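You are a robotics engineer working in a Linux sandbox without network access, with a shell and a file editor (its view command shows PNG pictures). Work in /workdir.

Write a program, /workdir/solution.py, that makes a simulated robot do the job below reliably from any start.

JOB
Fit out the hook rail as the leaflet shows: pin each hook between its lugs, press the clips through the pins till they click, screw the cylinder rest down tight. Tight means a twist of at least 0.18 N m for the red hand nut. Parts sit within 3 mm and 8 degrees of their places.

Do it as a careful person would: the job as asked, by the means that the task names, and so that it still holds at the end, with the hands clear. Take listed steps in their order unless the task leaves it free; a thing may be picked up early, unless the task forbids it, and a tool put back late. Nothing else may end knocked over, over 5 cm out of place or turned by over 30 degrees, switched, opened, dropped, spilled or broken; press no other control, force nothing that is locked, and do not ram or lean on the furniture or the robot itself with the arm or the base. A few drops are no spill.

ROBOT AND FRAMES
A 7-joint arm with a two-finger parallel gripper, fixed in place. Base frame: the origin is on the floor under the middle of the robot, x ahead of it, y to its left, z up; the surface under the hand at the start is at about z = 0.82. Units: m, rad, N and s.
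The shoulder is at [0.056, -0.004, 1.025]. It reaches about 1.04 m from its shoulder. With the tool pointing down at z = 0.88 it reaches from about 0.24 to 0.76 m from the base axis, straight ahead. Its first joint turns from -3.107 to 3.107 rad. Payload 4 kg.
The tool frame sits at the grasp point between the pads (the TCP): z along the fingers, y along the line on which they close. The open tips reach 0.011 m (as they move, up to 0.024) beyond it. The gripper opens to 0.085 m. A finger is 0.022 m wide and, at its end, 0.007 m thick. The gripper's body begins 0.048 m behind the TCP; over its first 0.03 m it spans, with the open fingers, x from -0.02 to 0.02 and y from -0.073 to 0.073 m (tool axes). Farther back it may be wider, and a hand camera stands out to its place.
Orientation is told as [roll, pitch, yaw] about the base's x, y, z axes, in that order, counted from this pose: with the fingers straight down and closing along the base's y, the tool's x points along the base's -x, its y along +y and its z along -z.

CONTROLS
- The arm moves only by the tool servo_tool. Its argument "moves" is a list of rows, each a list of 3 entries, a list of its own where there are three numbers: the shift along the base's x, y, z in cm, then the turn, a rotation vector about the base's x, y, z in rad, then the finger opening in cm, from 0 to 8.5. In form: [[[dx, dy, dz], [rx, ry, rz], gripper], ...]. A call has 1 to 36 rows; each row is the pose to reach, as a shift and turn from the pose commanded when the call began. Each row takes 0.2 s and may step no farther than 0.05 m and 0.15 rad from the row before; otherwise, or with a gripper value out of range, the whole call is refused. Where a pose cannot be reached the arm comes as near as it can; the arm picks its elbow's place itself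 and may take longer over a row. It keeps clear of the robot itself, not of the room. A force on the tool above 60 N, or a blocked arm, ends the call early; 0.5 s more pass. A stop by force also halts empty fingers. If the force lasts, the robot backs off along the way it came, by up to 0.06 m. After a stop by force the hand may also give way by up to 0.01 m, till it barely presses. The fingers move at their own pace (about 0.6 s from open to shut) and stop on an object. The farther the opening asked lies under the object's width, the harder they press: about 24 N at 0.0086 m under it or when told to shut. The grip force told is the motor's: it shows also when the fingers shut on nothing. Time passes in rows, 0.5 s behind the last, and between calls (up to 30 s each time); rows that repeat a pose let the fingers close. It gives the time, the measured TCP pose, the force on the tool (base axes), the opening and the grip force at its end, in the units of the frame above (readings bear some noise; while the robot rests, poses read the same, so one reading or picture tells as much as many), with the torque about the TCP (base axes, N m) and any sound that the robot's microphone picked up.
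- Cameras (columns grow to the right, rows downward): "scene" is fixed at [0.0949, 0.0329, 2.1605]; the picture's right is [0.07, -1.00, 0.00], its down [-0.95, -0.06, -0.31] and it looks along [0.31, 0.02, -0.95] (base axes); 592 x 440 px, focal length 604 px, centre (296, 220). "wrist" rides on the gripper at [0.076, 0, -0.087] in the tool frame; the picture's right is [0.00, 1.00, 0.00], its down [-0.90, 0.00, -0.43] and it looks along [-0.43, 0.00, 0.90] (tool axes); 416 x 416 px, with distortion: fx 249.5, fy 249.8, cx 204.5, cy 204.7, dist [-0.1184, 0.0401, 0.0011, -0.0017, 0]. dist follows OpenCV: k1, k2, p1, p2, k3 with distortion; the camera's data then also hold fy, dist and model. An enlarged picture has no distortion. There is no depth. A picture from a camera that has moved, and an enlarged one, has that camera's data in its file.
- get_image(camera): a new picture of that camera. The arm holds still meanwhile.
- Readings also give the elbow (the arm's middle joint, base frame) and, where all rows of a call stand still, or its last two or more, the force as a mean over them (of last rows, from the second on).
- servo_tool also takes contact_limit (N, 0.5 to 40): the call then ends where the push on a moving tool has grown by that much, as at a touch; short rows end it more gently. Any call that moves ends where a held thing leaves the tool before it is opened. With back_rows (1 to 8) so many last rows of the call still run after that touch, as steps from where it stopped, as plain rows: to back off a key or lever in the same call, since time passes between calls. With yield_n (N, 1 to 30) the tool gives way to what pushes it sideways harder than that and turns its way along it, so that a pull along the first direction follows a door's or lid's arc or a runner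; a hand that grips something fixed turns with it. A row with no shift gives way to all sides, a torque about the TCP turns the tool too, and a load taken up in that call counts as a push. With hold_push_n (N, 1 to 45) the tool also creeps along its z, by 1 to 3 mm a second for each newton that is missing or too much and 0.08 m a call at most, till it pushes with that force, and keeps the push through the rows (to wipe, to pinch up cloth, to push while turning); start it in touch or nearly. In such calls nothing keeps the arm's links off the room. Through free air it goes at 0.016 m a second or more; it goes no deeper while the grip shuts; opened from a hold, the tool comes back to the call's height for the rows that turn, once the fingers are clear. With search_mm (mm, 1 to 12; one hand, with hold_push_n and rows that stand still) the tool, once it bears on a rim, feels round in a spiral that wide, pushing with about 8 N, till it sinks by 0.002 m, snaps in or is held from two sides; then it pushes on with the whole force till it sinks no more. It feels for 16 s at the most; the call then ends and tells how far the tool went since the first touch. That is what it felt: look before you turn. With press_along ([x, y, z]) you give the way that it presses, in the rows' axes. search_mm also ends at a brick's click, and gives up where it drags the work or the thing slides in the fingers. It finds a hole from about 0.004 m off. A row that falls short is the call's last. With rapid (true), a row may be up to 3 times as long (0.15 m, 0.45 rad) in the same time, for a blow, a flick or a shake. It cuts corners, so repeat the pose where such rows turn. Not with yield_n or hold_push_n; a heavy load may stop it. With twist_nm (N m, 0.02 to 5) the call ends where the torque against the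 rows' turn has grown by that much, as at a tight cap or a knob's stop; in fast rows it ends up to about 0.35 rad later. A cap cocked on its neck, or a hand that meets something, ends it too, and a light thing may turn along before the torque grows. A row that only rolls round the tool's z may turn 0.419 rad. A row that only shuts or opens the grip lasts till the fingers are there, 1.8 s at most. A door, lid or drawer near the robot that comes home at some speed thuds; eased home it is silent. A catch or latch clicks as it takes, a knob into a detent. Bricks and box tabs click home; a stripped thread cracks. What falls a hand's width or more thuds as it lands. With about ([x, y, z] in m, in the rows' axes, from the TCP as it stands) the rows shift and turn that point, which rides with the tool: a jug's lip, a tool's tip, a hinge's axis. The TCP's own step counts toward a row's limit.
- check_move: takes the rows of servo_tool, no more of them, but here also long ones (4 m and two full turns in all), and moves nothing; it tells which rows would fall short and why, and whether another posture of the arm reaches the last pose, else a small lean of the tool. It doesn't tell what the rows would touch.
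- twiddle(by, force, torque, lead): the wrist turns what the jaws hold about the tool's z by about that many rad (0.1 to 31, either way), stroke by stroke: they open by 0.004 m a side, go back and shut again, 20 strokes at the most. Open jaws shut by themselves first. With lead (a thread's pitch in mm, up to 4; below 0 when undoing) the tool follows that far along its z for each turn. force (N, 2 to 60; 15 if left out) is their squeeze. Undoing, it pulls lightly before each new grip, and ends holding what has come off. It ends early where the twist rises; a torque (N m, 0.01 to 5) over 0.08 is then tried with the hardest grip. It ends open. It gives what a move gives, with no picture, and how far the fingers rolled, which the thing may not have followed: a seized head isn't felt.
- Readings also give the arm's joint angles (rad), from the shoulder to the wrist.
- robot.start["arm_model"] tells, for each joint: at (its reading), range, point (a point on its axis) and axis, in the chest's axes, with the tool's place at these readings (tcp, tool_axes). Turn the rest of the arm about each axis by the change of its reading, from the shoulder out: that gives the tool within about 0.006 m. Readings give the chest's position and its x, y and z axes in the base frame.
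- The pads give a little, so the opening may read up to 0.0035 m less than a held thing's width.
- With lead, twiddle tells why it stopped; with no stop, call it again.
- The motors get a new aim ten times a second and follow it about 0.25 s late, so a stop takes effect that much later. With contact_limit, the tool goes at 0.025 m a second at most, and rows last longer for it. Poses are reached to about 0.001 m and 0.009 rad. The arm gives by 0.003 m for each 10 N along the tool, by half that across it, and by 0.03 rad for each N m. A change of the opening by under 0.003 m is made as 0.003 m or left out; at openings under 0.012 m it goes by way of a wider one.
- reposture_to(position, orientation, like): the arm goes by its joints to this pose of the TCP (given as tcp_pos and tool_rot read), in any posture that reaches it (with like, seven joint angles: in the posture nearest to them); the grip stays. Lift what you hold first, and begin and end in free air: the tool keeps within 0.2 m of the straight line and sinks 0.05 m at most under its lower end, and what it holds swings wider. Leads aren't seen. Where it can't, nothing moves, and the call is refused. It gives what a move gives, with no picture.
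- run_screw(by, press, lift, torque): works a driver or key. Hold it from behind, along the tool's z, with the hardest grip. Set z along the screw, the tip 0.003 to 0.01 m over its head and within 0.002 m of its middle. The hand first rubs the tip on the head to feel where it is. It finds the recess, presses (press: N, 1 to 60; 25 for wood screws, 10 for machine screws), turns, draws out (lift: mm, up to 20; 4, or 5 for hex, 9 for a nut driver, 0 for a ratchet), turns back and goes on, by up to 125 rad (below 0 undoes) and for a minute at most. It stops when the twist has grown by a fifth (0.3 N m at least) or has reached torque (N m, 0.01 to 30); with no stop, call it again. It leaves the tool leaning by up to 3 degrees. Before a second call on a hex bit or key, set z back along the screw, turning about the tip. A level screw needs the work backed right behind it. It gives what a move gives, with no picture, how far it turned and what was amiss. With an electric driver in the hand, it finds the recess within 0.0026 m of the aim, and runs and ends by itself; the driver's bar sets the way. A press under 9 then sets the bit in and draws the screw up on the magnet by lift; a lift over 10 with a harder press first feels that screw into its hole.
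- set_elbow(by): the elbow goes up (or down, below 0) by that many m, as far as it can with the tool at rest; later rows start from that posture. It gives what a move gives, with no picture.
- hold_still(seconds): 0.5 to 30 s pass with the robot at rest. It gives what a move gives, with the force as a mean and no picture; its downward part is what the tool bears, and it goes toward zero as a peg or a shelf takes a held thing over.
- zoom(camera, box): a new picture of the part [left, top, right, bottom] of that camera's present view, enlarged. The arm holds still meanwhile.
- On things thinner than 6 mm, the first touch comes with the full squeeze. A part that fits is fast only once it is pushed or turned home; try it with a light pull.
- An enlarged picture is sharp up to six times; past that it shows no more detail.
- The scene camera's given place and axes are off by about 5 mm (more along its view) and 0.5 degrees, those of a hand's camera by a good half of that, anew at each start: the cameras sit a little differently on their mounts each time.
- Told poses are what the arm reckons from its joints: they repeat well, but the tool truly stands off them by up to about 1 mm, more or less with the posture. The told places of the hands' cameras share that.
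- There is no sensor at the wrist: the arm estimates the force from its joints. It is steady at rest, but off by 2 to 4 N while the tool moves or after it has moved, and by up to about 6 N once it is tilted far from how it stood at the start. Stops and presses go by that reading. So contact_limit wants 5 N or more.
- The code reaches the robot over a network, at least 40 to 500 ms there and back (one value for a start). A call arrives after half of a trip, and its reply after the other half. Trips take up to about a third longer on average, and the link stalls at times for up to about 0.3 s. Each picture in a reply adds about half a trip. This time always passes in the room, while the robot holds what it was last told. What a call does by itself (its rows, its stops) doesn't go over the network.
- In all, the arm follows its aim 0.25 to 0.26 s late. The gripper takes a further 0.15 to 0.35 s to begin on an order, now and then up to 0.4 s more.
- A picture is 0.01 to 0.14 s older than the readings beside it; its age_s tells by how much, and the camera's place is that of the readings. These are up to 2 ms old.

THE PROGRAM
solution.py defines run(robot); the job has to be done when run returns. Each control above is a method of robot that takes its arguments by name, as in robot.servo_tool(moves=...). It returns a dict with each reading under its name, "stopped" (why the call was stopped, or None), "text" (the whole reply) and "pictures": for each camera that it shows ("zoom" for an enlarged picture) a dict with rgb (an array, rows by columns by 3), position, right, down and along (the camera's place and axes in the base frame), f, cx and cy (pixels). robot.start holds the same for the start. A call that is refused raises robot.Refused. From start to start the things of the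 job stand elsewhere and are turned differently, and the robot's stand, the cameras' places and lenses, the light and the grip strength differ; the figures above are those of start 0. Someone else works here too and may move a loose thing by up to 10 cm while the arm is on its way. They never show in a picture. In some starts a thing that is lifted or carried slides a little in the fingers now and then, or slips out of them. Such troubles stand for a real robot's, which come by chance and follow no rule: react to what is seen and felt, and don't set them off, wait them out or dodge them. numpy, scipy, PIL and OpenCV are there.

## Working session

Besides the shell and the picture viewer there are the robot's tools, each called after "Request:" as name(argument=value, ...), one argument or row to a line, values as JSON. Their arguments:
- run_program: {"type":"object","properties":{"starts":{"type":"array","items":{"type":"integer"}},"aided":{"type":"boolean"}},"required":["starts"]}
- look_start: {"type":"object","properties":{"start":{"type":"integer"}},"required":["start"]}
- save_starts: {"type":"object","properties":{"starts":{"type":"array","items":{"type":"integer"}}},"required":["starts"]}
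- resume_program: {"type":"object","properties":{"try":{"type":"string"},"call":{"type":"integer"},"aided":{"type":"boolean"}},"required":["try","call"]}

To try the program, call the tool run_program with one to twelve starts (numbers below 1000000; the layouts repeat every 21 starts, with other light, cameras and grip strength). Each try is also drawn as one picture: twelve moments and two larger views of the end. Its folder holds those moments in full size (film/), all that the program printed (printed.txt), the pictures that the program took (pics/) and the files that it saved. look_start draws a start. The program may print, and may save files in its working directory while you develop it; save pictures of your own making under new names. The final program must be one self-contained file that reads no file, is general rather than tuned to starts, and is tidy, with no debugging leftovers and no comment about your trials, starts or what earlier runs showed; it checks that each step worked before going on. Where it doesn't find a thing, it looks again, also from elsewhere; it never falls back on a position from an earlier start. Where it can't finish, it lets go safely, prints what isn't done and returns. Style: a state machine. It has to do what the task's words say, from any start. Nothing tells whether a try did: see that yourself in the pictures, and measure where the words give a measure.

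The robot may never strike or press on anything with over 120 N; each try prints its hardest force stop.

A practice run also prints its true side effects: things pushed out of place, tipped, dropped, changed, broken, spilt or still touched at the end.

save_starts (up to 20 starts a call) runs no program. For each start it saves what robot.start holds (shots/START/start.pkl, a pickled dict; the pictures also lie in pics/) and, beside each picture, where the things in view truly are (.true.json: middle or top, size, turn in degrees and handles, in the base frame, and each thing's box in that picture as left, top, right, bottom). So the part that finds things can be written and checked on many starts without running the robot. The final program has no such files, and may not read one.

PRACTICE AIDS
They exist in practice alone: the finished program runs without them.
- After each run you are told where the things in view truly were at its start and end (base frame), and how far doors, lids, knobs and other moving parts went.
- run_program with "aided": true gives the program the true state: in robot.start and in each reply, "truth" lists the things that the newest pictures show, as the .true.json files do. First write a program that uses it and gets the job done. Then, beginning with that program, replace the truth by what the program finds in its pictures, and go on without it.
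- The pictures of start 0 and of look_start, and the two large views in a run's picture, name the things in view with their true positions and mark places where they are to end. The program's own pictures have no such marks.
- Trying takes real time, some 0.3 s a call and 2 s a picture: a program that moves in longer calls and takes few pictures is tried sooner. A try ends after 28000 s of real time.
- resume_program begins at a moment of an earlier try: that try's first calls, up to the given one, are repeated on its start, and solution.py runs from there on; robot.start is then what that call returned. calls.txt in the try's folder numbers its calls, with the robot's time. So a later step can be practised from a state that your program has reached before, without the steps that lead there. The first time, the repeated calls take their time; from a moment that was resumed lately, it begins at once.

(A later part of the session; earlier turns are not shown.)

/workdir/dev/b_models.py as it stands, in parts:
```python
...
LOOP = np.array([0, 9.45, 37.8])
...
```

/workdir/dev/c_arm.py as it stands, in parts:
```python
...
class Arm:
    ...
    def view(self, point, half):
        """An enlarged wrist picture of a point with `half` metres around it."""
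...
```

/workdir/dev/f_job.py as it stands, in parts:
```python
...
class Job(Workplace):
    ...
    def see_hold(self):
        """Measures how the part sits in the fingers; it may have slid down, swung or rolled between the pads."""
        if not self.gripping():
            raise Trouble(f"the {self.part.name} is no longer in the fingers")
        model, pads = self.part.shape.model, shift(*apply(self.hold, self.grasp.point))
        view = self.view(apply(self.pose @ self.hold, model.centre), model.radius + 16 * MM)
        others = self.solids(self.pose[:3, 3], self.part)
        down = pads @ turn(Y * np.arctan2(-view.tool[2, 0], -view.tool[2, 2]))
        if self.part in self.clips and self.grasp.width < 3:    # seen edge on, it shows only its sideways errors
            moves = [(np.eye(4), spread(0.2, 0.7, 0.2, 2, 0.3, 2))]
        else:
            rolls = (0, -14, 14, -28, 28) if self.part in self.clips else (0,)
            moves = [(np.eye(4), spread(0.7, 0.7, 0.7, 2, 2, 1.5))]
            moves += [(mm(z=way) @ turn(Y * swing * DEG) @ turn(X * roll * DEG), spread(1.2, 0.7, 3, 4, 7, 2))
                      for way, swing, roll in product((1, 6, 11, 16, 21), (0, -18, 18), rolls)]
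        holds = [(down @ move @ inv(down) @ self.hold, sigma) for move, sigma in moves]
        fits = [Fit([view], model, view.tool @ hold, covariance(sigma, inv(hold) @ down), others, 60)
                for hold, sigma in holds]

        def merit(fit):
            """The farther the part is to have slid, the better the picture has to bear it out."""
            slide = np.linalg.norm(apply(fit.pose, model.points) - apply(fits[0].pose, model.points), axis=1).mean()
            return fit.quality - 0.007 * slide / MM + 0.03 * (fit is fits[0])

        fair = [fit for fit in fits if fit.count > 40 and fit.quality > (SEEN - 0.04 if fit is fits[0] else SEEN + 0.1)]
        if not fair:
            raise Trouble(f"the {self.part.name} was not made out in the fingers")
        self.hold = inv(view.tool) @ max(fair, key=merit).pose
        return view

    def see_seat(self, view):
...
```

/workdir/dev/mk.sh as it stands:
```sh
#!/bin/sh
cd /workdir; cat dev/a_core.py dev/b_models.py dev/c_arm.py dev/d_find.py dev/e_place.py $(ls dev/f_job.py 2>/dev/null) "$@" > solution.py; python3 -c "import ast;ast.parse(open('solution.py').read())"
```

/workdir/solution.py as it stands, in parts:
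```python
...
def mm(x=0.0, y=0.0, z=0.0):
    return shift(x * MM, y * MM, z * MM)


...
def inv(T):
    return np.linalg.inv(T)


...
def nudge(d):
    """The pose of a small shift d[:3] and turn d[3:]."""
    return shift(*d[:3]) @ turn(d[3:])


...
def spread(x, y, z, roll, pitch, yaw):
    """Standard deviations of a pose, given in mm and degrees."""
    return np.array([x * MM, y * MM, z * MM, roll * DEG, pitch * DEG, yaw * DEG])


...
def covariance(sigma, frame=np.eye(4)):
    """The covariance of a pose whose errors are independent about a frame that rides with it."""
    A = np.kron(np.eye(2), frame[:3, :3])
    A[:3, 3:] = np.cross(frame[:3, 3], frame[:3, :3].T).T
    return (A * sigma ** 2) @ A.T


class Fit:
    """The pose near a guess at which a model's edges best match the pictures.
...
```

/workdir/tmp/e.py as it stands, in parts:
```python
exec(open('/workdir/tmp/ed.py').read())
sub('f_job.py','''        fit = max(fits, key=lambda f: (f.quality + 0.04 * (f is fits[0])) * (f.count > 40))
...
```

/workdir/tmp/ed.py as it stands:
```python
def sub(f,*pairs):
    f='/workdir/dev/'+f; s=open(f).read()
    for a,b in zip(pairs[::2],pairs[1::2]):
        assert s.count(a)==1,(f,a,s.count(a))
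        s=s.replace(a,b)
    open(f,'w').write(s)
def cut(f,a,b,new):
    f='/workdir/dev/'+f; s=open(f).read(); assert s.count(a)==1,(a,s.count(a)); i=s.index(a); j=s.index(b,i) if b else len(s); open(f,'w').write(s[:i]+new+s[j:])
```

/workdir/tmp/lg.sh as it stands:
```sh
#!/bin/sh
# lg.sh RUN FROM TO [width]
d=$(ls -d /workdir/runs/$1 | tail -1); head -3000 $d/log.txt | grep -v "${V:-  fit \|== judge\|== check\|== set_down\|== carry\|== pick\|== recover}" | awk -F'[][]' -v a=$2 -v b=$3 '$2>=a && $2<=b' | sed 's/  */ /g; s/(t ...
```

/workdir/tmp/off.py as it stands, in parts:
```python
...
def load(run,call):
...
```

```bash
cd /workdir; cat > tmp/e30.py <<'E'
exec(open('/workdir/tmp/ed.py').read())
sub('f_job.py','''        self.hold = inv(view.tool) @ max(fair, key=merit).pose
        return view
''','''        best = max(fair, key=merit)
        if self.part in self.clips and len(moves) > 1:          # one side of a thin wire is easily taken for the other
            loop, steps = mm(*LOOP), np.random.default_rng(0).normal(size=(24, 6)) * spread(1.5, 0.7, 2, 3, 4, 2)
            near = [Fit([view], model, best.pose @ loop @ nudge(step) @ inv(loop),
                        covariance(spread(1.2, 0.7, 2, 3, 5, 2), loop), others, 60) for step in steps]
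            best = max([fit for fit in near if fit.count > 0.8 * best.count and fit.quality > best.quality + 0.06],
                       key=lambda fit: fit.quality, default=best)
        self.hold = inv(view.tool) @ best.pose
        return view
''')
E
python3 tmp/e30.py; dev/mk.sh; grep -n "^LOOP" solution.py; awk 'length>125' solution.py; wc -l solution.py; python3 -m pyflakes solution.py 2>/dev/null | head; cat dev/b_models.py dev/c_arm.py
```

```text
418:LOOP = np.array([0, 9.45, 37.8])
2217 solution.py


# ---------------------------------------------------------------- the kit and the hand (mm)
# Rail: origin on the table under the stud, x to the right, y to the back. Hooks: origin in the eye, x along
# its hole, open toward -y. Pin: origin under the head, x toward the tip, the flat toward -z. Clip: origin at
# the straight leg's end, the wavy leg toward +y. Rest and nut: origin at the foot of the hole.

TABLE = 0.82
RAIL_TOP, PIN_LEVEL, STUD_TOP = 66.0, 79.0, 82.9
RAIL_END, SHELF_SIDE, SHELF_FRONT = 168.9, 19.9, -35.7
LUG_CENTRE, LUG_GAP, LUG_OUTER = 104.9, 6.95, 11.05
PIN_LENGTH, HEAD_LENGTH, HEAD_RADIUS, HEAD_FLAT, SHANK_RADIUS, CROSS_HOLE = 42.75, 9.8, 11.0, 6.95, 5.0, 30.75
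CLIP_DEPTH, REST_THICKNESS, NUT_HEIGHT = 12.0, 3.9, 20.0


class Shape:
    """A model to find in pictures, and boxes (x0, x1, y0, y1, z0, z1, optionally a pose) to keep clear of."""

    def __init__(self, faces, boxes):
        self.model = Model(faces)
        limits = np.array([b[:6] for b in boxes], float).reshape(-1, 3, 2) * MM
        self.halves = np.abs(limits[..., 1] - limits[..., 0]) / 2
        self.boxes = np.array([(b[6] if len(b) > 6 else np.eye(4)) @ shift(*c) for b, c in zip(boxes, limits.mean(2))])


def both_sides(boxes):
    return [*boxes, *((-b[1], -b[0], *b[2:]) for b in boxes)]


def rail_shape():
    top, c, gap, outer = RAIL_TOP, LUG_CENTRE, LUG_GAP, LUG_OUTER
    plate = [(-14.45, top), (16.55, top), (16.55, 91), (-6.1, 91), (-11.45, 88.6), (-14.45, 83.1)]
    hole = [arc(0, PIN_LEVEL, 5.55)]
    blocks = [(c - gap, c + gap, 13.55, 16.55, top, 90.99), (15.85, 19.55, -13.75, 13.75, top, 69.05),
              (135.9, 167.6, -49.7, 49.7, 0, 11.5), (135.8, 165.2, 16.2, 28.75, 11.5, 57.5),
              (135.8, 165.2, -28.75, -16.2, 11.5, 57.5)]
    half = prism(plate, 0, c - outer, c - gap, hole) + prism(plate, 0, c + gap, c + outer, hole)
    half += prism([(top, c + outer), (71.45, c + outer), (71.45, 124), (top, 131)], 1, -11, 11)
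    half += [f for b in blocks for f in box(*b)]
    shelf = (-SHELF_SIDE, SHELF_SIDE, SHELF_FRONT, -16.35, 62.9, 65.65)
    tube = (arc(13.75, 63.05, 2.95, 0, 90, 4) + arc(-13.75, 63.05, 2.95, 90, 180, 4)
            + arc(-13.75, 37.05, 2.95, 180, 270, 4) + arc(13.75, 37.05, 2.95, 270, 360, 4))
    faces = (half + moved(half, mirror=True) + prism(tube, 0, -RAIL_END, RAIL_END) + box(*shelf)
             + lathe([(top, 4.03), (STUD_TOP - 1.4, 4.03), (STUD_TOP, 2.9)], 2))
    blocks += [(c - outer, c - gap, -14.5, 16.6, top, 91), (c + gap, c + outer, -14.5, 16.6, top, 91),
               (c + outer, 124, -11, 11, top, 71.5), (124, 128, -11, 11, top, 70),
               (136, 167, -17, 17, 0, 35), (147, 156, -44, 44, 11, 15)]
    middle = [shelf, (-RAIL_END, RAIL_END, -16.7, 16.7, 34, top), (-4, 4, -4, 4, top, STUD_TOP)]
    return Shape(faces, both_sides(blocks) + middle)


def hook_shape(stem, strap, boxes):
    eye = [(stem + 4, 13), (9, 13), (13, 9), (13, -13), (-13, -13), (-13, 9), (-9, 13), (stem, 13)]
    return Shape(prism(eye + strap, 0, -6, 6, [arc(0, 0, 5.5)]), [(-6, 6, *b) for b in [(-13, 13, -13, 13), *boxes]])


def pin_shape():
    cut = np.degrees(np.arcsin(HEAD_FLAT / HEAD_RADIUS))
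    faces = prism(arc(0, 0, HEAD_RADIUS, -cut, 180 + cut, 22), 0, -HEAD_LENGTH, 0)
    faces += lathe([(0, SHANK_RADIUS), (39, SHANK_RADIUS), (PIN_LENGTH, 3.1)], 0)
    ring = np.array(arc(CROSS_HOLE, 0, 2.25, n=12))
    mouth = np.c_[ring, np.sqrt(SHANK_RADIUS ** 2 - ring[:, 1] ** 2) + 0.05]
    faces += skin([mouth - (0, 0, 0.02), mouth]) + skin([mouth * (1, 1, -1), (mouth - (0, 0, 0.02)) * (1, 1, -1)])
    return Shape(faces, [(-HEAD_LENGTH, 0, -10.5, 10.5, -HEAD_FLAT, 10), (0, PIN_LENGTH, -4.5, 4.5, -4.5, 4.5)])


LOOP = np.array([0, 9.45, 37.8])
CLIP_PATH = [(0, 0.4), (0, 37.8), *arc(*LOOP[1:], 9.45, 165, -45, 11), (10.6, 26.3), (3.4, 20.2), (6.0, 14.6), (6.4, 10.9),
             (4.8, 6.8), (7.8, 0.4)]


def rest_shape():
    plate = [(-15, -32.4), (15, -32.4), (15, 11), (11, 15), (-11, 15), (-15, 11)]
    band = arc(0, -182.4, 150, 66.3, 113.7, 17) + arc(0, -182.4, 147, 113.7, 66.3, 17)
    pieces = [(-12.6, 12.6, 146.6, 150, 0, 16, mm(y=-182.4) @ turn(Z * a * DEG)) for a in (-19, -9.5, 0, 9.5, 19)]
    return Shape(prism(plate, 2, 0, REST_THICKNESS, [arc(0, 0, 4.2)]) + prism(band, 2, 0, 15.9),
                 [(-15, 15, -32.4, 15, 0, REST_THICKNESS), *pieces])


def nut_shape():
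    t = np.arange(48) * np.pi / 24
    lobes = 14.15 + np.cos(6 * t)
    rings = [np.c_[(lobes - d) * np.cos(t), (lobes - d) * np.sin(t), np.full(48, z)]
             for d, z in [(1.7, 8.2), (0.5, 8.7), (0, 9.9), (0, 18.3), (0.5, 19.5), (1.7, NUT_HEIGHT)]]
    faces = skin(rings) + lathe([(0, 8.3), (8.2, 8.3)], 2)
    faces += prism(arc(0, 0, 5.4), 2, NUT_HEIGHT, NUT_HEIGHT + 0.05, [arc(0, 0, 4.25)])
    knob = [(-8, 8, -13.3, 13.3, 8, NUT_HEIGHT, turn(Z * a * DEG)) for a in (0, 60, 120)]
    return Shape(faces, [(-8, 8, -8, 8, 0, 8), *knob])


BLOCK_BASE, POCKETS = 7.3, (33.0, -33.0)
CRADLES, SLOTS = (-55.0, 0.0), (-25.0, 31.0)


def pocket(x, y, outer, inner, low, high):
    """Faces and boxes of four walls round a point, given by their outer and inner half sizes."""
    (a, b), (c, d) = outer, inner
    faces = moved(prism(rectangle(-a, a, -b, b), 2, low, high, [rectangle(-c, c, -d, d)]), x, y)
    walls = [(c, a, -b, b), (-a, -c, -b, b), (-a, a, d, b), (-a, a, -b, -d)]
    return faces, [(*wall, low, high, mm(x, y)) for wall in walls]


def hook_block_shape():
    base = (-64.85, 64.85, -31.9, 31.9, 0, 7)
    faces, boxes = box(*base), [base]
    for x in POCKETS:
        sides, walls = pocket(x, 0, (14.8, 20), (7.3, 14.3), 7, 17.1)
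        faces, boxes = faces + sides, boxes + walls
    return Shape(faces, boxes)


def pin_block_shape():
    base = (-84.9, 84.9, -54.9, 54.9, 0, BLOCK_BASE)
    faces, boxes = box(*base), [base]
    fork = [(7.3, -11.9), (23.7, -11.9), (23.7, -5.7), (17.7, -5.7), (17.7, 5.7), (23.7, 5.7), (23.7, 11.9), (7.3, 11.9)]
    for x in CRADLES:
        boxes += [(x - 11.7, x + 11.7, -30.2, -21.2, 7.3, 16)]
        faces += box(*boxes[-1])
        for y in (-12.2, 13.8):
            faces += moved(prism(fork, 1, y - 2.9, y + 2.9), x)
            boxes += [(x - 11.9, x + 11.9, y - 2.9, y + 2.9, 7.3, 23.7)]
    for y in SLOTS:
        sides, walls = pocket(55, y, (10, 12), (1.9, 5.7), 7.3, 24.6)
        faces, boxes = faces + sides, boxes + walls
    return Shape(faces, boxes)


RAIL = rail_shape()
SHEET = turn(X * 60 * DEG)
LEAFLET = Shape([(apply(SHEET, loop) + (0, 0, 5), apply(SHEET, normal)) for loop, normal in box(-210, 210, 0, 297, -3, 0)],
                [(-215, 215, -2, 305, -60, 8, SHEET), (-215, 215, 20, 200, 0, 20)])
CYLINDER_HOOK = hook_shape(1, arc(-12.95, 59.9, 13.95, 0, 180, 9) + [(-26.9, 44), (-30.9, 44)]
                           + arc(-12.95, 59.9, 17.95, 180, 0, 9), [(1, 5, 13, 60), (-31, -27, 44, 60), (-31, 5, 60, 78)])
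HOSE_HOOK = hook_shape(2, arc(-4, 29.85, 6, 0, 90, 4) + arc(-18, 45.9, 10.05, 270, 180, 4) + [(-28.05, 61.85), (-24, 61.85)]
                       + arc(-18, 45.9, 6, 180, 270, 4) + arc(-4, 29.85, 10, 90, 0, 4),
                       [(2, 6, 13, 36), (-26, 4, 35, 41), (-28, -24, 40, 62)])
PIN = pin_shape()
CLIP = Shape(wire(CLIP_PATH, 1.19), [(-1.2, 1.2, -1.2, 9, -0.5, 26), (-1.2, 1.2, -1.2, 19.9, 26, 48.5)])
REST, NUT = rest_shape(), nut_shape()
HOOK_BLOCK, PIN_BLOCK = hook_block_shape(), pin_block_shape()

CAMERA = mm(76.2, 0, -86.0) @ turn(Z * 90 * DEG) @ turn(X * -25.5 * DEG)


def reach_of_tips(opening):
    """How far the finger tips reach beyond the TCP at an opening (both in mm)."""
    return np.sqrt(57.15 ** 2 - (opening / 2 - 4.9) ** 2) - 32.2


OPEN_PADS = Model([f for a, b, tip in [(42.63, 44.1, 8.1), (44.1, 49.25, 8.11)] for y in ((a, b), (-b, -a))
                   for f in box(-10.9, 10.9, *y, -25.6, tip)])


@lru_cache(maxsize=None)
def hand_shape(opening):
    """The hand in the tool frame at an opening in mm. The pads look 3.5 mm shorter than they reach."""
    w, tip = opening / 2, reach_of_tips(opening)

    def fingers(end):
        one = [(-11, 11, w, w + 6.6, tip - 37.5, end), (-8, 8, w + 6.6, w + 13.7, tip - 40.5, tip - 6.5),
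               (-19.5, 19.5, min(w, 6 + w / 2), w + 15, -80, tip - 39.5), (-14, 14, w + 6, w + 35, tip - 63.5, tip - 38.5),
               (-14, 14, 20, 73, -95, tip - 61.5)]
        return one + [(*b[:2], -b[3], -b[2], *b[4:]) for b in one] + [(-20, 20, -40, 40, -78, -48)]

    behind = [(-38, 38, -42, 42, -135, -76), (38, 107, -18, 18, -127, -71), (-59, -38, -20, 20, -135, -78),
              (-42, 88, -48, 48, -200, -126), (-50, 50, -50, 50, -330, -200)]
    return Shape([f for b in fingers(tip - 3.5) for f in box(*b)], fingers(tip) + behind)


# ---------------------------------------------------------------- the arm

DOWN = np.diag([-1.0, 1.0, -1.0, 1.0])
HIGH = 1.21
MAST = 85 * DEG    # the bearing from which on the elbow is hampered by the mast on the robot's stand


class Trouble(Exception):
    """A step did not work; the state machine looks again and retries."""


class OutOfReach(Trouble):
    """The arm fell short of a pose, as when it has wound itself up."""


class Kinematics:
    """The arm as an upper arm, a forearm and a hand, with the elbow straight up."""

    def __init__(self, start):
        model = start["arm_model"]
        chain = np.array([model["point"][k] for k in (1, 3, 5)] + [model["tcp"]]) + start["chest position"]
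        self.shoulder, self.limits = chain[0], np.array(model["range"])
        self.upper, self.fore, self.hand = np.linalg.norm(np.diff(chain, axis=0), axis=1)

    def bearing(self, point):
        return np.arctan2(point[1] - self.shoulder[1], point[0] - self.shoulder[0])

    def joints(self, T):
        wrist = T[:3, 3] - self.hand * T[:3, 2]
        span = np.linalg.norm(wrist - self.shoulder)
        elbow = np.arccos(np.clip((span ** 2 - self.upper ** 2 - self.fore ** 2) / (2 * self.upper * self.fore), -1, 1))
        shoulder = (np.arccos((wrist[2] - self.shoulder[2]) / span)
                    - np.arctan2(self.fore * np.sin(elbow), self.upper + self.fore * np.cos(elbow)))
        R = turn(-Y * (shoulder + elbow)) @ turn(-Z * self.bearing(wrist)) @ T
        return np.array([self.bearing(wrist), shoulder, 0, elbow, -np.arctan2(R[1, 2], R[0, 2]),
                         np.arccos(np.clip(R[2, 2], -1, 1)), np.arctan2(R[2, 1], R[2, 0])])

    def strain(self, T):
        """0 for a pose that the arm takes with ease, 1 or more for one that it cannot be trusted to reach."""
        q = self.joints(T)
        spare = self.limits[:, 1] - np.abs(q)
        return max(0, (q[0] - MAST) / 0.6, (0.13 - q[1]) / 0.1, (0.8 - q[3]) / 0.45, (0.25 - spare[3]) / 0.2,
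                   abs(q[4]) - 0.8, (0.5 - q[5]) / 0.2, (0.3 - spare[5]) / 0.2, min(0.3 - spare[6], 0.3) * 2)


def twist(T):
    """The part of a rotation that is about the vertical."""
    return np.arctan2(T[1, 0] - T[0, 1], T[0, 0] + T[1, 1])


def wrap(angle):
    return (angle + np.pi) % (2 * np.pi) - np.pi


def between(A, B, step=0.045, turn_step=0.12, extra_turn=0.0):
    """Poses from A (left out) to B; the turn about the vertical is the short one, plus extra_turn."""
    spin = twist(B @ inv(A)) + extra_turn
    lean = rotvec(turn(-Z * spin) @ B @ inv(A))
    way = B[:3, 3] - A[:3, 3]
    n = int(np.ceil(max(np.linalg.norm(way) / step, np.hypot(spin, np.linalg.norm(lean)) / turn_step, 1e-6)))
    poses = []
    for t in np.arange(1, n + 1) / n:
        poses.append(turn(Z * spin * t) @ turn(lean * t) @ A)
        poses[-1][:3, 3] = A[:3, 3] + way * t
    return poses


def looking_at(point, side, lean, distance, aside=10 * DEG):
    """The tool pose from which the camera sees a point from a distance.

    side is the compass direction from the tool to its camera, lean the angle of the sight line from straight
    down toward the fingers' side, aside the angle by which the point lies off the picture's middle, away from them.
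    """
    T = turn(Z * (side + np.pi)) @ turn(Y * (25.5 * DEG - lean - aside)) @ DOWN
    sight = apply(turn(Z * (side + np.pi)) @ turn(-Y * lean), -Z)
    return shift(*(point - distance * sight - apply(T, CAMERA[:3, 3]))) @ T


class Arm:
    """Moves and pictures. Tool poses are kept in the frame of the wrist camera's readings."""

    def __init__(self, robot):
        self.robot, self.reading = robot, robot.start
        self.lens = robot.start["pictures"]["wrist"]
        self.bias, self.mount = np.zeros(3), np.eye(4)
        self.order = 85.0
        self.heard, self.owed = "", np.zeros(3)
        self.kinematics = Kinematics(robot.start)

    @property
    def pose(self):
        T = shift(*(self.reading["tcp_pos"] + self.bias))
        T[:3, :3] = Rotation.from_euler("xyz", self.reading["tool_rot"]).as_matrix()
        return T @ DOWN

    @property
    def opening(self):
        return self.reading["opening"] / MM

    @property
    def force(self):
        return np.array(self.reading.get("mean force", self.reading["force"]))

    def call(self, name, **arguments):
        try:
            self.reading = getattr(self.robot, name)(**arguments)
        except self.robot.Refused as refusal:
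            raise Trouble(f"{name} was refused: {refusal}") from None
        self.heard += str(self.reading.get("heard", ""))
        stopped = self.reading["stopped"] or next((key for key in self.reading if "out of reach" in key), None)
        return stopped and stopped.split(";")[0]

    def extra_turn(self, *path):
        """The whole turns to add to the short way along a path from here, so that the wrist stays within its range."""
        poses = [path[0]] + [T for A, B in zip(path, path[1:]) for T in between(A, B, 0.2, 0.5)]
        rolls = np.unwrap([self.reading["joint angles"][6]] + [self.kinematics.joints(T)[6] for T in poses])
        return 0.0 if abs(rolls[-1]) < np.pi + 0.15 else -2 * np.pi * np.sign(rolls[-1])

    def follow(self, poses, **options):
        """Runs along the poses and comes to rest; returns why the arm stopped early, if it did."""
        for _ in range(len(poses) // 10 + 6):
            now = self.pose
            poses = between(now, poses[0], 0.049, 0.14) + poses[1:]
            turned = np.cumsum([np.linalg.norm(rotvec(a @ inv(b))) for a, b in zip(poses, [now] + poses)])
            n = min(34, int((turned < 2).sum()))
            batch, poses = poses[:n], poses[n:]
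            rows = [[((T[:3, 3] - now[:3, 3]) * 100).tolist(), rotvec(T @ inv(now)).tolist(), self.order / 10]
                    for T in batch + batch[-1:] * (0 if poses else 2)]
            stopped = self.call("servo_tool", moves=rows, **options)
            self.owed = np.zeros(3) if stopped else self.owed + batch[-1][:3, 3] - self.pose[:3, 3]
            if stopped or not poses:
                return stopped
        return "out of reach"

    def glide(self, poses):
        stopped = self.follow(poses)
        if stopped:
            raise Trouble(f"the arm stopped ({stopped})")

    def ease(self):
        """Takes back most of the way that the arm was told to go but could not, so that it barely presses."""
        if np.linalg.norm(self.owed) > 2.5 * MM:
            self.follow([shift(*(-0.8 * self.owed)) @ self.pose])

    def move(self, goal, step=0.045, then=None):
        """A straight move that has to arrive; given the pose that comes `then`, it may turn the long way round."""
        for turns in (self.extra_turn(self.pose, goal, then) if then is not None else 0.0, 0.0):
            stopped = self.follow(between(self.pose, goal, step, extra_turn=turns))
            error = offset(self.pose, goal)
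            if stopped or np.linalg.norm(error[:3]) > 15 * MM:
                break
            if np.linalg.norm(error[:3]) < 4 * MM and np.linalg.norm(error[3:]) < 3 * DEG:
                self.owed = np.zeros(3)
                return
        if stopped and "out of reach" not in stopped and "near the robot" not in stopped:
            raise Trouble(f"the arm stopped ({stopped})")
        raise OutOfReach("the arm fell short")

    def aim(self, goal, way, point, tolerance):
        """Lines a point of the tool up with its place at the goal, across the way that it will go next.

        The arm ignores steps under a millimetre, so each correction is made with a short run-up.
        """
        way = unit(way)
        for _ in range(5):
            miss, error = apply(goal, point) - apply(self.pose, point), offset(self.pose, goal)
            if np.linalg.norm(np.cross(miss, way)) < tolerance * MM and np.linalg.norm(error[3:]) < 0.8 * DEG:
                return
            target = self.pose @ nudge(error * 0.85)
            self.glide([shift(*(-3 * MM * way)) @ target, target])

    def grip(self, opening):
        """Opens or shuts the fingers; on opening them, the arm gives up the way that it still owed."""
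        self.order, self.owed = float(np.clip(opening, 0, 85)), self.owed * (opening < self.opening)
        self.call("servo_tool", moves=[[[0, 0, 0], [0, 0, 0], self.order / 10]] * 4)

    def view(self, point, half):
        """An enlarged wrist picture of a point with `half` metres around it."""
        q = apply(inv(self.pose @ CAMERA @ self.mount), point)
        lens = self.lens
        size = np.array(lens["rgb"].shape[1::-1])
        slope = q[:2] / max(q[2], 0.02)
        k1, k2 = lens.get("dist", (0, 0))[:2]
        r2 = min(slope @ slope, 1.0)
        centre = slope * (1 + k1 * r2 + k2 * r2 ** 2) * lens["f"] + (lens["cx"], lens["cy"])
        reach = np.clip(half / max(q[2], 0.02) * lens["f"], size.min() / 12, size.min() / 2 - 0.1)
        centre = np.clip(centre, reach + 0.05, size - reach - 0.05)
        reply = self.robot.zoom(camera="wrist", box=np.r_[centre - reach, centre + reach].tolist())
        view = View(reply["pictures"]["zoom"], self.mount)
        view.tool, view.target = view.told @ inv(CAMERA), point
        view.occluders = [(hand_shape(round(self.opening)).model, view.tool)]
        self.bias = view.tool[:3, 3] - self.reading["tcp_pos"]
        return view

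    def reposture(self, goal):
        """Goes to a pose high above the table by the joints, into the plain elbow-up posture."""
        like, position = self.kinematics.joints(goal), goal[:3, 3] - self.bias
        angles = Rotation.from_matrix((goal @ DOWN)[:3, :3]).as_euler("xyz")
        self.call("reposture_to", position=position.tolist(), orientation=angles.tolist(), like=like.tolist())
        self.call("hold_still", seconds=0.5)

    def rise(self):
        """Goes up above everything, and round to the front if it is near the mast; returns the plain pose at that place."""
        here, bearing = self.pose, self.kinematics.bearing(self.pose[:3, 3])
        front, level = min(bearing, MAST - 40 * DEG), np.clip(here[2, 3], HIGH - 0.15, HIGH)
        x, y = 0.51 * np.cos(front), 0.51 * np.sin(front)

        def make_for(goal):
            for _ in range(4):
                if "near the robot" not in (self.follow(between(self.pose, goal)) or ""):
                    break

        make_for(shift(z=level - here[2, 3]) @ here)
        make_for(placed(x, y, level, twist(here @ DOWN) + front - bearing) @ DOWN)
        make_for(shift(*((x, y, HIGH) - self.pose[:3, 3])) @ self.pose)
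        if self.pose[2, 3] < HIGH - 0.09:
            raise Trouble("the arm cannot rise")
        return placed(x, y, HIGH, front + np.pi) @ DOWN

    def unwind(self):
        """Takes up the plain posture again."""
        self.reposture(self.rise())
```

```bash
cd /workdir; cat dev/e_place.py
```

```text
# ---------------------------------------------------------------- the workplace

FLAT = spread(4, 4, 1, 0.2, 0.2, 3)
SEEN = 0.42
OVERVIEW = 0.17


def angle_between(a, b):
    return np.arccos(np.clip(unit(a) @ unit(b), -1, 1))


class Workplace(Arm):
    """The arm together with what it knows of the table: where things are, and how to get about among them."""

    def __init__(self, robot):
        super().__init__(robot)
        flip = turn(Z * np.pi)
        self.rail, self.leaflet = Thing("hook rail", RAIL, STEEL), Thing("leaflet", LEAFLET, PAPER)
        self.blocks = [Thing("hook block", HOOK_BLOCK, WOOD), Thing("pin block", PIN_BLOCK, WOOD)]
        pockets = [mm(x, 0, 20.6) @ way for x in POCKETS for way in (np.eye(4), flip)]
        cradles = [mm(x, 0, 22.8) @ turn(Z * way * DEG) @ mm(-20.4) for x in CRADLES for way in (90, -90)]
        slots = [mm(55, y, 7.9) @ way @ mm(y=-3) for y in SLOTS for way in (np.eye(4), flip)]
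        sides = [turn(Y * pitch * DEG) for pitch in (90, -90)]
        self.hooks = [Thing(name, shape, None, [lying(shape, pitch) for pitch in (0, 90, -90)], [[np.eye(4)], sides],
                            self.blocks[0], pockets)
                      for name, shape in (("cylinder hook", CYLINDER_HOOK), ("hose hook", HOSE_HOOK))]
        flat, on_head = lying(PIN, 2.5), lying(PIN, -90)
        self.pins = [Thing(f"{side} pin", PIN, None, [flat, on_head], [[flat], [on_head]], self.blocks[1], cradles)
                     for side in ("left", "right")]
        self.clips = [Thing(f"{side} clip", CLIP, GOLD, [lying(CLIP, 90), lying(CLIP, -90)], [[], sides[1:], [], sides[:1]],
                            self.blocks[1], slots)
                      for side in ("left", "right")]
        self.rest = Thing("cylinder rest", REST, STEEL, rests=[[np.eye(4)], [turn(X * 90 * DEG)]])
        self.nut = Thing("hand nut", NUT, RED, [lying(NUT, roll=roll) for roll in (0, 90, 63, 180)],
                         [[np.eye(4)], [turn(X * 90 * DEG) @ turn(Z * a * DEG) for a in range(0, 360, 60)]])
        self.loose = [*self.blocks, self.rest, self.nut, *self.hooks, *self.clips, *self.pins]
        self.held, self.hold, self.album = None, None, []

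    def around(self, *but):
        """The things whose places are known, apart from the one held and the given ones."""
        return [t for t in [self.rail, self.leaflet, *self.loose] if t.pose is not None and t not in (self.held, *but)]

    def solids(self, point, *but):
        """What may hide a point from the camera."""
        near = [t for t in self.around(self.leaflet, *but) if np.linalg.norm(t.centre - point) < t.shape.model.radius + 0.1]
        carried = [(self.held.shape.model, self.pose @ self.hold)] if self.held not in (None, *but) else []
        return [(t.shape.model, t.pose) for t in near] + carried

    # ------------------------------------------------------------ getting about

    def room(self, obstacles, T, floor=None):
        """How far the hand, and what it holds, keep from everything at a tool pose."""
        room = obstacles.clearance(hand_shape(round(self.opening)), T, floor)
        return min(room, obstacles.clearance(self.held.shape, T @ self.hold, floor)) if self.held else room

    def route(self, goal):
        """Legs to a pose: straight, or else up, across and down; None if there is no way.

        Long legs pass above the height of all loose things, since someone may have moved them. A leg is a pose
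        and whether the wrist may turn the long way round to it.
        """
        start, obstacles = self.pose, Obstacles(self.around())
        leave, arrive = (min(self.room(obstacles, T) - 1 * MM, 6 * MM) for T in (start, goal))
        most = max(1, self.kinematics.strain(start) + 0.1, self.kinematics.strain(goal) + 0.1)
        tops = [apply(t.pose, t.shape.model.points)[:, 2].max() if t.pose is not None else TABLE + t.shape.model.radius * 2
                for t in self.loose if not t.fitted and t is not self.held and t not in self.blocks]
        floor = min(max([TABLE + 25 * MM, *tops]), TABLE + 0.1)

        def free(A, B, margin, floor=None, turning=False):
            poses = between(A, B, 12 * MM, 0.08, self.extra_turn(A, B, goal) if turning else 0.0)
            return (all(self.kinematics.strain(T) < most for T in poses[::3])
                    and all(self.room(obstacles, T, floor) > margin for T in poses))

        def gate(T, level, margin, wide):
            """A pose in the open, at a level or above, from which the way to T is free."""
            ways = self.kinematics.bearing(T[:3, 3]) + np.array([180, 135, -135, 90, -90, 45, -45, 0]) * DEG
            for distance, way in [(0, 0), *product((0.02, 0.045, 0.08, 0.13), ways)]:
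                P = shift(distance * np.cos(way), distance * np.sin(way), max(level - T[2, 3], 0)) @ T
                if (self.kinematics.strain(P) < most and self.room(obstacles, P, floor) > wide + 1 * MM
                        and free(P, T, margin)):
                    return P
            return None

        def upright(T, radius):
            return shift(*(unit(T[:3, 3] * (1, 1, 0)) * radius + Z * T[2, 3])) @ turn(Z * twist(T @ DOWN)) @ DOWN

        near = np.linalg.norm(offset(start, goal) / spread(60, 60, 60, 30, 30, 30)) < 1 and not self.extra_turn(start, goal)
        if free(start, goal, min(leave, arrive)) if near else free(start, goal, 12 * MM, floor, True):
            return [(goal, not near)]
        for wide, level in product((12 * MM, 5 * MM), min(start[2, 3], goal[2, 3]) + np.arange(0.02, 0.36, 0.025)):
            A = gate(start, level, leave, wide)
            B = None if A is None else gate(goal, level, arrive, wide)
            if B is None:
                continue
            detours = [[(upright(A, r), False), (upright(B, r), True), (B, False)] for r in (0.54, 0.62, 0.47)]
            for across in [[(B, True)], *detours]:
                if all(free(P, Q, wide, floor, turning) for (P, _), (Q, turning) in zip([(A, False)] + across, across)):
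                    return [(A, False), *across, (goal, False)]
        return None

    def take(self, legs):
        if legs is None:
            raise Trouble("there is no free way for the hand")
        for k, (T, turning) in enumerate(legs, 1):
            if abs(self.reading["joint angles"][2]) > 0.9:
                self.call("set_elbow", by=0.4)
            if np.linalg.norm(offset(self.pose, T) / spread(1.5, 1.5, 1.5, 1, 1, 1)) > 1 or (turning and len(legs) > 1):
                self.move(T, 0.03 if k == len(legs) > 1 else 0.045, legs[-1][0] if turning else None)

    def travel(self, goal, legs=None):
        """Goes to a pose; where the arm falls short, it tries once more from the plain posture."""
        try:
            self.take(legs or self.route(goal))
        except OutOfReach:
            self.unwind()
            self.take(self.route(goal))

    def stand_at(self, poses):
        """Goes with open fingers to the first of the poses that is free and within reach; tells if there was one."""
        obstacles = Obstacles(self.around())
        fine = (T for T in poses if self.kinematics.strain(T) < 1 and abs(self.kinematics.joints(T)[6]) < 2.9
                and obstacles.clearance(hand_shape(85), T) > 12 * MM)
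        for T in islice(fine, 6):
            legs = self.route(T)
            if legs is None:
                continue
            try:
                self.travel(T, legs)
            except OutOfReach:
                continue
            if self.order < 85:
                self.grip(85)
            return True
        return False

    def look_down_on(self, point, slant=0.0):
        """A picture of the table round a point, from high above."""
        point = np.r_[point[:2], TABLE]
        if self.stand_at(looking_at(point, self.kinematics.bearing(point) + side * DEG, slant + lean * DEG, distance)
                         for lean in (0, -12, 12, -24, 24) for side in (0, 60, -60) for distance in (0.42, 0.36, 0.31)):
            return self.view(point, OVERVIEW)
        return None

    def look_at(self, points, side, lean, half, thing, distance=0.21, unlike=()):
        """A close picture of points of a thing, from about the given side and lean and unlike other views; or None."""
        centre = (points.min(0) + points.max(0)) / 2
        solids = self.solids(centre, thing)

        def sight(side, lean):
            return np.array([np.cos(side) * np.sin(lean), np.sin(side) * np.sin(lean), np.cos(lean)])

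        options = []
        for s in side + np.arange(12) * 30 * DEG:
            for slope in np.array([0, 25, 45]) * DEG:
                eye = centre + sight(s, slope) * distance
                hidden = np.zeros(len(points), bool)
                for model, T in solids:
                    hidden |= model.hides(apply(inv(T), eye), apply(inv(T), points))
                cost = 2 * hidden.mean() + angle_between(sight(s, slope), sight(side, lean)) + 0.1 * abs(wrap(s - side))
                cost += 2 * any(angle_between(eye - centre, v.eye - centre) < 35 * DEG for v in unlike)
                for farther in (0, 0.06):
                    T = looking_at(centre, s, slope, distance + farther)
                    options.append((cost + 4 * farther + 0.6 * self.kinematics.strain(T), T))
        options.sort(key=lambda option: option[0])
        return self.view(centre, half) if self.stand_at(T for _, T in options) else None

    # ------------------------------------------------------------ the rail, and the camera on its mount

    def see_pads(self):
        """Finds roughly how the camera sits on its mount, from the pads of the open fingers."""
        self.grip(85)
        views = [self.view(apply(self.pose, np.array([2, side * 45.5, -6]) * MM), 24 * MM) for side in (-1, 1)]
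        for view in views:
            view.occluders = []
        fit = Fit(views, OPEN_PADS, views[0].tool, covariance(spread(3, 3, 3, 0.4, 0.4, 0.4), CAMERA), starts=300)
        if fit.quality < SEEN:
            raise Trouble("the fingers were not made out in the picture")
        self.mount = inv(CAMERA) @ inv(fit.pose) @ views[0].pose
        return fit

    def see_rail(self, view):
        """Looks for the rail, with its front to the robot, and for the leaflet behind it."""
        for _, guess in search(view, RAIL.model, np.eye(4), STEEL, covered(view, []), 4):
            if guess[:2, 1] @ guess[:2, 3] > 0:
                fit = max((Fit([view], RAIL.model, guess @ mm(x), spread(12, 4, 1, 0.1, 0.1, 1.5), starts=60)
                           for x in range(-60, 61, 20)), key=lambda f: f.quality)
                if fit.quality > 0.55:
                    self.rail.pose = fit.pose
                    break
        else:
            return False
        for _, guess in search(view, LEAFLET.model, np.eye(4), PAPER, covered(view, [(RAIL.model, self.rail.pose)])):
            if guess[:2, 1] @ self.rail.pose[:2, 1] > 0.8:
                fit = Fit([view], LEAFLET.model, guess, spread(20, 8, 1, 0.3, 0.1, 2.5))
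                if fit.quality > 0.55:
                    self.leaflet.pose = fit.pose
                    return True
        return False

    def measure_rail(self, pads):
        """Looks at the rail from all round, and solves for its pose together with the camera's mount."""
        sightings = []
        for x, side, lean, distance, half in [(0, 90, 0, 0.36, 0.18), (-1, 180, 45, 0.2, 0.06), (-1, 60, 0, 0.2, 0.06),
                                              (1, 120, 25, 0.2, 0.06), (1, 0, 45, 0.2, 0.06), (0, -60, 45, 0.22, 0.07)]:
            spot = apply(self.rail.pose, np.array([[x * LUG_CENTRE, 0, PIN_LEVEL]]) * MM)
            view = self.look_at(spot, heading(self.rail.pose) + side * DEG, lean * DEG, half, self.rail, distance)
            frame = inv(self.rail.pose) @ shift(*spot[0])
            fit = view and Fit([view], RAIL.model, self.rail.pose, covariance(spread(2, 2, 2.5, 0.6, 0.6, 0.6), frame))
            if fit and fit.quality > SEEN:
                sightings.append((view, fit))
        if len(sightings) < 4:
            raise Trouble("the rail was not made out from close by")
        slack = covariance(spread(0.2, 0.2, 0.2, 0.02, 0.02, 0.02))

        def misfit(d):
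            mount, rail = self.mount @ nudge(d[:6]), self.rail.pose @ nudge(d[6:])
            pairs = [(fit, inv(view.pose) @ fit.pose, inv(view.told @ mount) @ rail) for view, fit in sightings]
            pairs.append((pads, inv(CAMERA @ self.mount), inv(CAMERA @ mount)))
            return np.concatenate([np.linalg.solve(np.linalg.cholesky(fit.covariance + slack), offset(seen, due))
                                   for fit, seen, due in pairs])

        d = least_squares(misfit, np.zeros(12), x_scale=MM, loss="soft_l1", f_scale=2).x
        self.mount, self.rail.pose = self.mount @ nudge(d[:6]), self.rail.pose @ nudge(d[6:])

    # ------------------------------------------------------------ the loose things

    def review(self, view, wanted=None):
        """Checks the loose things in a picture from above, and looks in it for those that are missing."""
        for thing in self.loose:
            if thing.fitted:
                continue
            if thing.pose is not None and self.gone(view, thing):
                for other in self.loose:
                    if other.holder is thing and not other.fitted and self.at_home(other):
                        other.lose()
                thing.lose()
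            if thing.pose is None:
                thing.pose = self.spot(view, thing, thing is wanted)

    def at_home(self, thing):
        return thing.pose is not None and thing.holder is not None and thing.holder.pose is not None and any(
            np.linalg.norm(offset(thing.holder.pose @ home, thing.pose)[:3]) < 6 * MM for home in thing.homes)

    def gone(self, view, thing):
        """Whether the picture shows the place of a thing, and the thing is not there."""
        points = apply(thing.pose, thing.shape.model.points)
        if self.at_home(thing) or view.inside(view.project(points), 8).mean() < 0.7:
            return False
        fit = Fit([view], thing.shape.model, thing.pose, FLAT / 3, self.solids(thing.centre, thing), 10, 1)
        return fit.count > 15 and fit.quality < (0.3 if thing.shape is PIN else SEEN)

    def spot(self, view, thing, thorough):
        """Where a picture from above seems to show a thing, if anywhere."""
        model, holder, rod = thing.shape.model, thing.holder, thing.shape is PIN
        homes = [holder.pose @ home for home in thing.homes] if holder and holder.pose is not None else []
        rivals = [t.centre for t in self.around(thing) if t.shape is thing.shape or {t, thing} == set(self.hooks)]

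        def new(T):
            centre = apply(T, model.centre)
            return (all(np.linalg.norm(centre - c) > (12 * MM if rod else 25 * MM) for c in rivals)
                    and all(np.linalg.norm(offset(miss, T) / spread(8, 8, 12, 60, 60, 60)) > 1 for miss in thing.misses)
                    and view.inside(view.project(centre), 10) and 0.25 < np.linalg.norm(centre[:2]) < 1)

        def settled(T):
            """A pose at the table's level, moved into a home or on to a block's base if the sight line meets one."""
            ray = unit(apply(T, model.centre) - view.eye)
            blocks = Obstacles([block for block in self.blocks if block.pose is not None])
            raised = shift(*(ray / ray[2] * min(blocks.first_hit(view.eye, ray)[2] - TABLE, BLOCK_BASE * MM))) @ T
            return next((H for H in homes if np.linalg.norm(offset(H, T) / spread(9, 9, 40, 30, 30, 15)) < 1), raised)

        def best(guesses, sigma, least):
            fits = [(score, Fit([view], model, T, sigma, self.solids(T[:3, 3], thing), 30, 2))
                    for score, T in guesses if new(T)]
            fits = [(fit.quality + score / 2, fit.pose) for score, fit in fits if fit.quality > least]
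            return max(fits, key=lambda pair: pair[0])[1] if fits else None

        pose = best([(0, T) for T in homes], FLAT / 3, 0.56 if rod else 0)
        if pose is None and (thorough or rod or not holder):
            hidden = covered(view, [(t.shape.model, t.pose) for t in self.around(*self.blocks, thing)])
            found = [g for lie in thing.lies for g in search(view, model, lie, thing.finish, hidden, 4)]
            found = [(score, settled(T)) for score, T in found if score > (0.55 if thorough else 0.72)]
            pose = best(found, FLAT, SEEN if thorough or not rod else 0.5)
        return pose

    def stations(self):
        """Points over which the camera covers the table round the rail."""
        spots = [(0, -70), (-290, -60), (290, -60), (0, -270), (-290, -270), (290, -270), (330, 170), (-330, 170),
                 (-540, -100), (540, -100)]
        return [apply(self.rail.pose, np.array([x, y, 0]) * MM) for x, y in spots]

    def inspect(self, thing):
        """Measures a thing from two sides, starting from where it is thought to be; tells whether it was there."""
        model, views = thing.shape.model, []
        expected = [thing.pose @ turn(Z * a * DEG) for a in ((0, -20, 20) if thing is self.nut else (0,))]
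        first, outward = heading(thing.pose) + np.pi, self.kinematics.bearing(thing.centre)
        second = min((first + k * np.pi / 2 for k in (-1, 1)), key=lambda side: abs(wrap(side - outward)))
        for side, lean, least in ((first, 45 * DEG, SEEN - 0.05), (second, 25 * DEG, SEEN)):
            points = apply(thing.pose, model.points[np.linspace(0, len(model.points) - 1, 30).astype(int)])
            views.append(self.look_at(points, side, lean, model.radius + 9 * MM, thing, unlike=views))
            if views[-1] is None or (thing in self.hooks and self.tell_hooks_apart(thing, views) is not thing):
                return False
            if not self.refit(thing, views, spread(3, 3, 4, 3, 4, 4), least, expected):
                return False
        return True

    def measure_blocks(self):
        for block in self.blocks:
            view = block.pose is not None and self.look_down_on(block.centre)
            if view and not self.refit(block, [view], FLAT):
                self.review(view)

    def tell_hooks_apart(self, thing, views):
        """Which hook is at the place of one, since they look alike from above; puts a mix-up right."""
        others, sigma = self.solids(thing.centre, *self.hooks), spread(3, 3, 4, 3, 4, 4)
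        priors = {hook: covariance(sigma, shift(*hook.shape.model.centre)) for hook in self.hooks}
        fits = [(Fit(views, hook.shape.model, thing.pose @ turn(way), priors[hook], others), hook)
                for hook in self.hooks if hook is thing or not hook.fitted for way in (0 * Z, np.pi * Z)]
        fit, hook = max(fits, key=lambda pair: pair[0].quality)
        if fit.quality < 0.55:
            return None
        thing.pose = hook.pose
        hook.pose = fit.pose
        return hook

    def refit(self, thing, views, sigma, least=SEEN, guesses=()):
        """Fits a thing anew to the views; a pin may be rolled any way round, unless its flat is on the rail's key."""
        model, others = thing.shape.model, self.solids(thing.centre, thing)
        middle = shift(*(model.centre * (X if thing.shape is PIN else 1)))
        fit = max((Fit(views, model, T, covariance(sigma, middle), others) for T in (thing.pose, *guesses)),
                  key=lambda f: f.quality)
        x, y, z = apply(inv(self.rail.pose), fit.pose[:3, 3]) / MM
        if thing.shape is PIN and sigma[3] > 2 * DEG and not (abs(x) < 122 and np.hypot(y, z - PIN_LEVEL) < 3):
            wide, narrow = covariance(spread(1.5, 1.5, 2, 10, 3, 2), middle), covariance(spread(1, 1, 1, 6, 2, 2), middle)
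            rolls = [Fit(views, model, fit.pose @ turn(X * roll * DEG), wide, others, 40, 2) for roll in range(0, 360, 30)]
            fit = Fit(views, model, max(rolls, key=lambda f: f.quality).pose, narrow, others)
        if fit.quality > least:
            thing.pose = fit.pose
        return fit.quality > least

    def still_there(self, thing):
        """A last look before a grasp; tells whether the thing is where it was, and sets its pose right."""
        model = thing.shape.model
        view = self.view(thing.centre, model.radius + 9 * MM)
        if not self.refit(thing, [view], spread(0.5, 0.5, 0.4, 0.7, 0.7, 0.7)):
            return False
        level = inv(thing.pose) @ shift(*thing.centre)
        here, nearby = (Fit([view], model, thing.pose, covariance(sigma, level), self.solids(thing.centre, thing))
                        for sigma in (spread(0.3, 0.3, 0.3, 0.3, 0.3, 0.3), spread(6, 6, 0.3, 0.3, 0.3, 8)))
        return nearby.quality < here.quality + 0.1

    def discern(self, thing, point):
        """Looks at a point from three sides for a thing in any attitude; tells whether it is there."""
        thing.pose, model, views = None, thing.shape.model, []
        probe = point + np.array([Z, X, -X, Y, -Y]) * 10 * MM
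        for side, lean in ((0, 0), (70, 45), (-70, 45)):
            side = self.kinematics.bearing(point) + np.pi + side * DEG
            views.append(self.look_at(probe, side, lean * DEG, 1.5 * model.radius + 20 * MM, thing, 0.23, views))
            if views[-1] is None:
                return False
            explain(views[-1], self.solids(point))
        thing.pose = self.best_attitude(thing, views, point)
        return thing.pose is not None

    def best_attitude(self, thing, views, point):
        model, others = thing.shape.model, self.solids(point)
        step = model.radius / MM / 14
        wide, narrow = (covariance(spread(*[step * k] * 3, *[7 * k] * 3), shift(*model.centre)) for k in (1, 0.4))

        def merit(fit):
            return (fit.quality - 0.3) * fit.count

        guesses = attitudes(views, model, point)
        guesses += attitudes(views, model, apply(guesses[0], model.centre))
        fits = [Fit(views, model, T, wide, others, 30, 2) for T in guesses]
        fits = [Fit(views, model, fit.pose, narrow, others) for fit in sorted(fits, key=merit)[-8:]]
        fits = [fit for fit in fits if fit.quality > SEEN + 0.05 and lowest(thing.shape, fit.pose) > TABLE - 5 * MM]
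        return max(fits, key=merit).pose if fits else None

    def keep_picture(self, view):
        """Keeps a picture from above, with what was where, to tell later what has changed in it."""
        self.album.append((self.pose, view, {thing: thing.pose for thing in self.loose}))

    def changes(self, page, thing):
        """Takes a kept picture anew, and lists the points where something unknown of the thing's size has come."""
        pose, earlier, then = page
        if not self.stand_at([pose]):
            return []
        view = self.view(earlier.target, OVERVIEW)
        self.review(view)
        shifted = [t for t in self.loose if then[t] is None or t.pose is None
                   or np.linalg.norm(offset(then[t], t.pose) / spread(5, 5, 5, 9, 9, 9)) > 1]
        known = [(t.shape.model, T) for t in shifted for T in (then[t], t.pose) if T is not None and t is not thing]
        hidden = cv2.dilate(covered(view, known).astype(np.uint8), np.ones((7, 7), np.uint8)) > 0
        obstacles = Obstacles(self.around(thing))
        return [obstacles.first_hit(view.eye, view.ray(pixel)) - view.ray(pixel) * 10 * MM
                for _, pixel in new_edges(view, earlier, hidden, thing.shape.model.radius)]

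    def confirm(self, thing, doubt=False):
        """Whether a thing is where it is thought to be, lying that way or (the only test in doubt) any way."""
        centre = thing.centre
        if not doubt and self.inspect(thing):
            return True
        if thing.pose is not None and np.linalg.norm(thing.centre - centre) > 25 * MM and self.inspect(thing):
            return True
        return self.discern(thing, centre) and self.inspect(thing)

    def locate(self, thing, doubt):
        """Finds a thing for certain: where it was, else where something has changed, else anywhere on the table."""
        if thing.pose is not None:
            view = self.look_down_on(thing.centre)
            if view:
                self.review(view)
            if thing.pose is not None and self.confirm(thing, doubt):
                return
        thing.lose()
        near, tried = self.rail.centre if thing.last_seen is None else thing.last_seen, []
        pages = [] if thing.last_seen is None else self.album
        for page in sorted(pages, key=lambda page: np.linalg.norm(page[1].target - near)):
            for point in sorted(self.changes(page, thing), key=lambda point: np.linalg.norm(point - near)):
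                if all(np.linalg.norm(point - p) > 20 * MM for p in tried):
                    tried.append(point)
                    if self.discern(thing, point) and self.inspect(thing):
                        return
        thing.misses = []
        for spot in sorted(self.stations(), key=lambda spot: np.linalg.norm(spot - near)):
            for _ in range(2):
                thing.lose()
                view = self.look_down_on(spot)
                if view:
                    self.review(view, thing)
                if thing.pose is None:
                    break
                thing.misses.append(thing.pose)
                if self.confirm(thing, doubt):
                    return
        thing.lose()
        thing.last_seen = near
        raise Trouble(f"the {thing.name} was not found")
```

```bash
cd /workdir; cat dev/res.sh; tmp/lg.sh runs/059_start38 350 372 170; python3 -c "
import pickle;print([k for k in pickle.load(open('runs/059_start38/snaps.pkl','rb')) if 340<k<400])"; sed -n 355,372p runs/059_start38/calls.txt | cut -c1-120
```

```text
#!/bin/sh
# res.sh RUNPREFIX CALL [extra files]
cd /workdir; d=$(ls -d /workdir/runs/$1* | tail -1); echo "RESUME=('$d',$2)" > tmp/res.py; shift; shift; dev/mk.sh dev/dbg.py tmp/res.py "$@"; echo $d
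[343, 349, 357, 367, 370, 371, 374, 382, 383, 386, 391, 392]
355 734.4 s servo_tool
356 736.7 s servo_tool
357 739.2 s servo_tool
358 739.4 s zoom
359 743.0 s servo_tool
360 745.0 s servo_tool
361 749.0 s servo_tool
362 752.9 s servo_tool
363 754.4 s servo_tool
364 755.6 s servo_tool
365 755.9 s zoom
366 760.0 s servo_tool
367 760.2 s zoom
368 764.2 s servo_tool
369 767.3 s servo_tool
370 769.2 s servo_tool
371 770.5 s servo_tool
372 770.6 s zoomls: cannot access '/workdir/runs/runs/059_start38': No such file or directory
head: cannot open '/log.txt' for reading: No such file or directory
```

```bash
cd /workdir; dev/res.sh 059_start38 357
```

```text
/workdir/runs/059_start38
```

Request:
resume_program(
  try="059_start38",
  call=357,
)

```text
start 38: the program ran to its end; ended at 799 s after 24 calls; force stops 0; side effects: none; picture: runs/060_start38/film.png
truly, at the start (base frame, m): cylinder hook middle [0.224, 0.541, 0.873], turned -37.0 degrees; clevis pin middle [0.551, 0.267, 0.828], turned -155.0 degrees; hose hook middle [0.172, 0.582, 0.865], turned -37.0 degrees; clevis pin middle [0.602, 0.122, 0.845], turned -154.0 degrees; cylinder rest middle [0.378, 0.342, 0.828], turned 151.0 degrees; hitch clip middle [0.625, 0.074, 0.852], turned -68.0 degrees; hitch clip middle [0.677, 0.095, 0.852], turned -68.0 degrees; red hand nut middle [0.627, 0.301, 0.83], turned -87.0 degrees; hook block middle [0.203, 0.568, 0.829], turned -37.0 degrees
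truly, at the end (base frame, m): cylinder hook middle [0.372, 0.499, 0.931], turned -46.0 degrees; clevis pin middle [0.381, 0.503, 0.901], turned -44.0 degrees; hose hook middle [0.521, 0.352, 0.923], turned -44.0 degrees; clevis pin middle [0.524, 0.359, 0.901], turned 134.0 degrees; cylinder rest middle [0.378, 0.342, 0.828], turned 151.0 degrees; hitch clip middle [0.398, 0.5, 0.91], turned -45.0 degrees; hitch clip middle [0.507, 0.363, 0.911], turned 134.0 degrees; red hand nut middle [0.627, 0.301, 0.83], turned -87.0 degrees; leaflet middle [0.548, 0.596, 0.953], turned -40.0 degrees; pin block middle [0.62, 0.131, 0.832], turned -68.0 degrees; hook block middle [0.203, 0.568, 0.829], turned -37.0 degrees
Not done: cylinder rest, hand nut.
```

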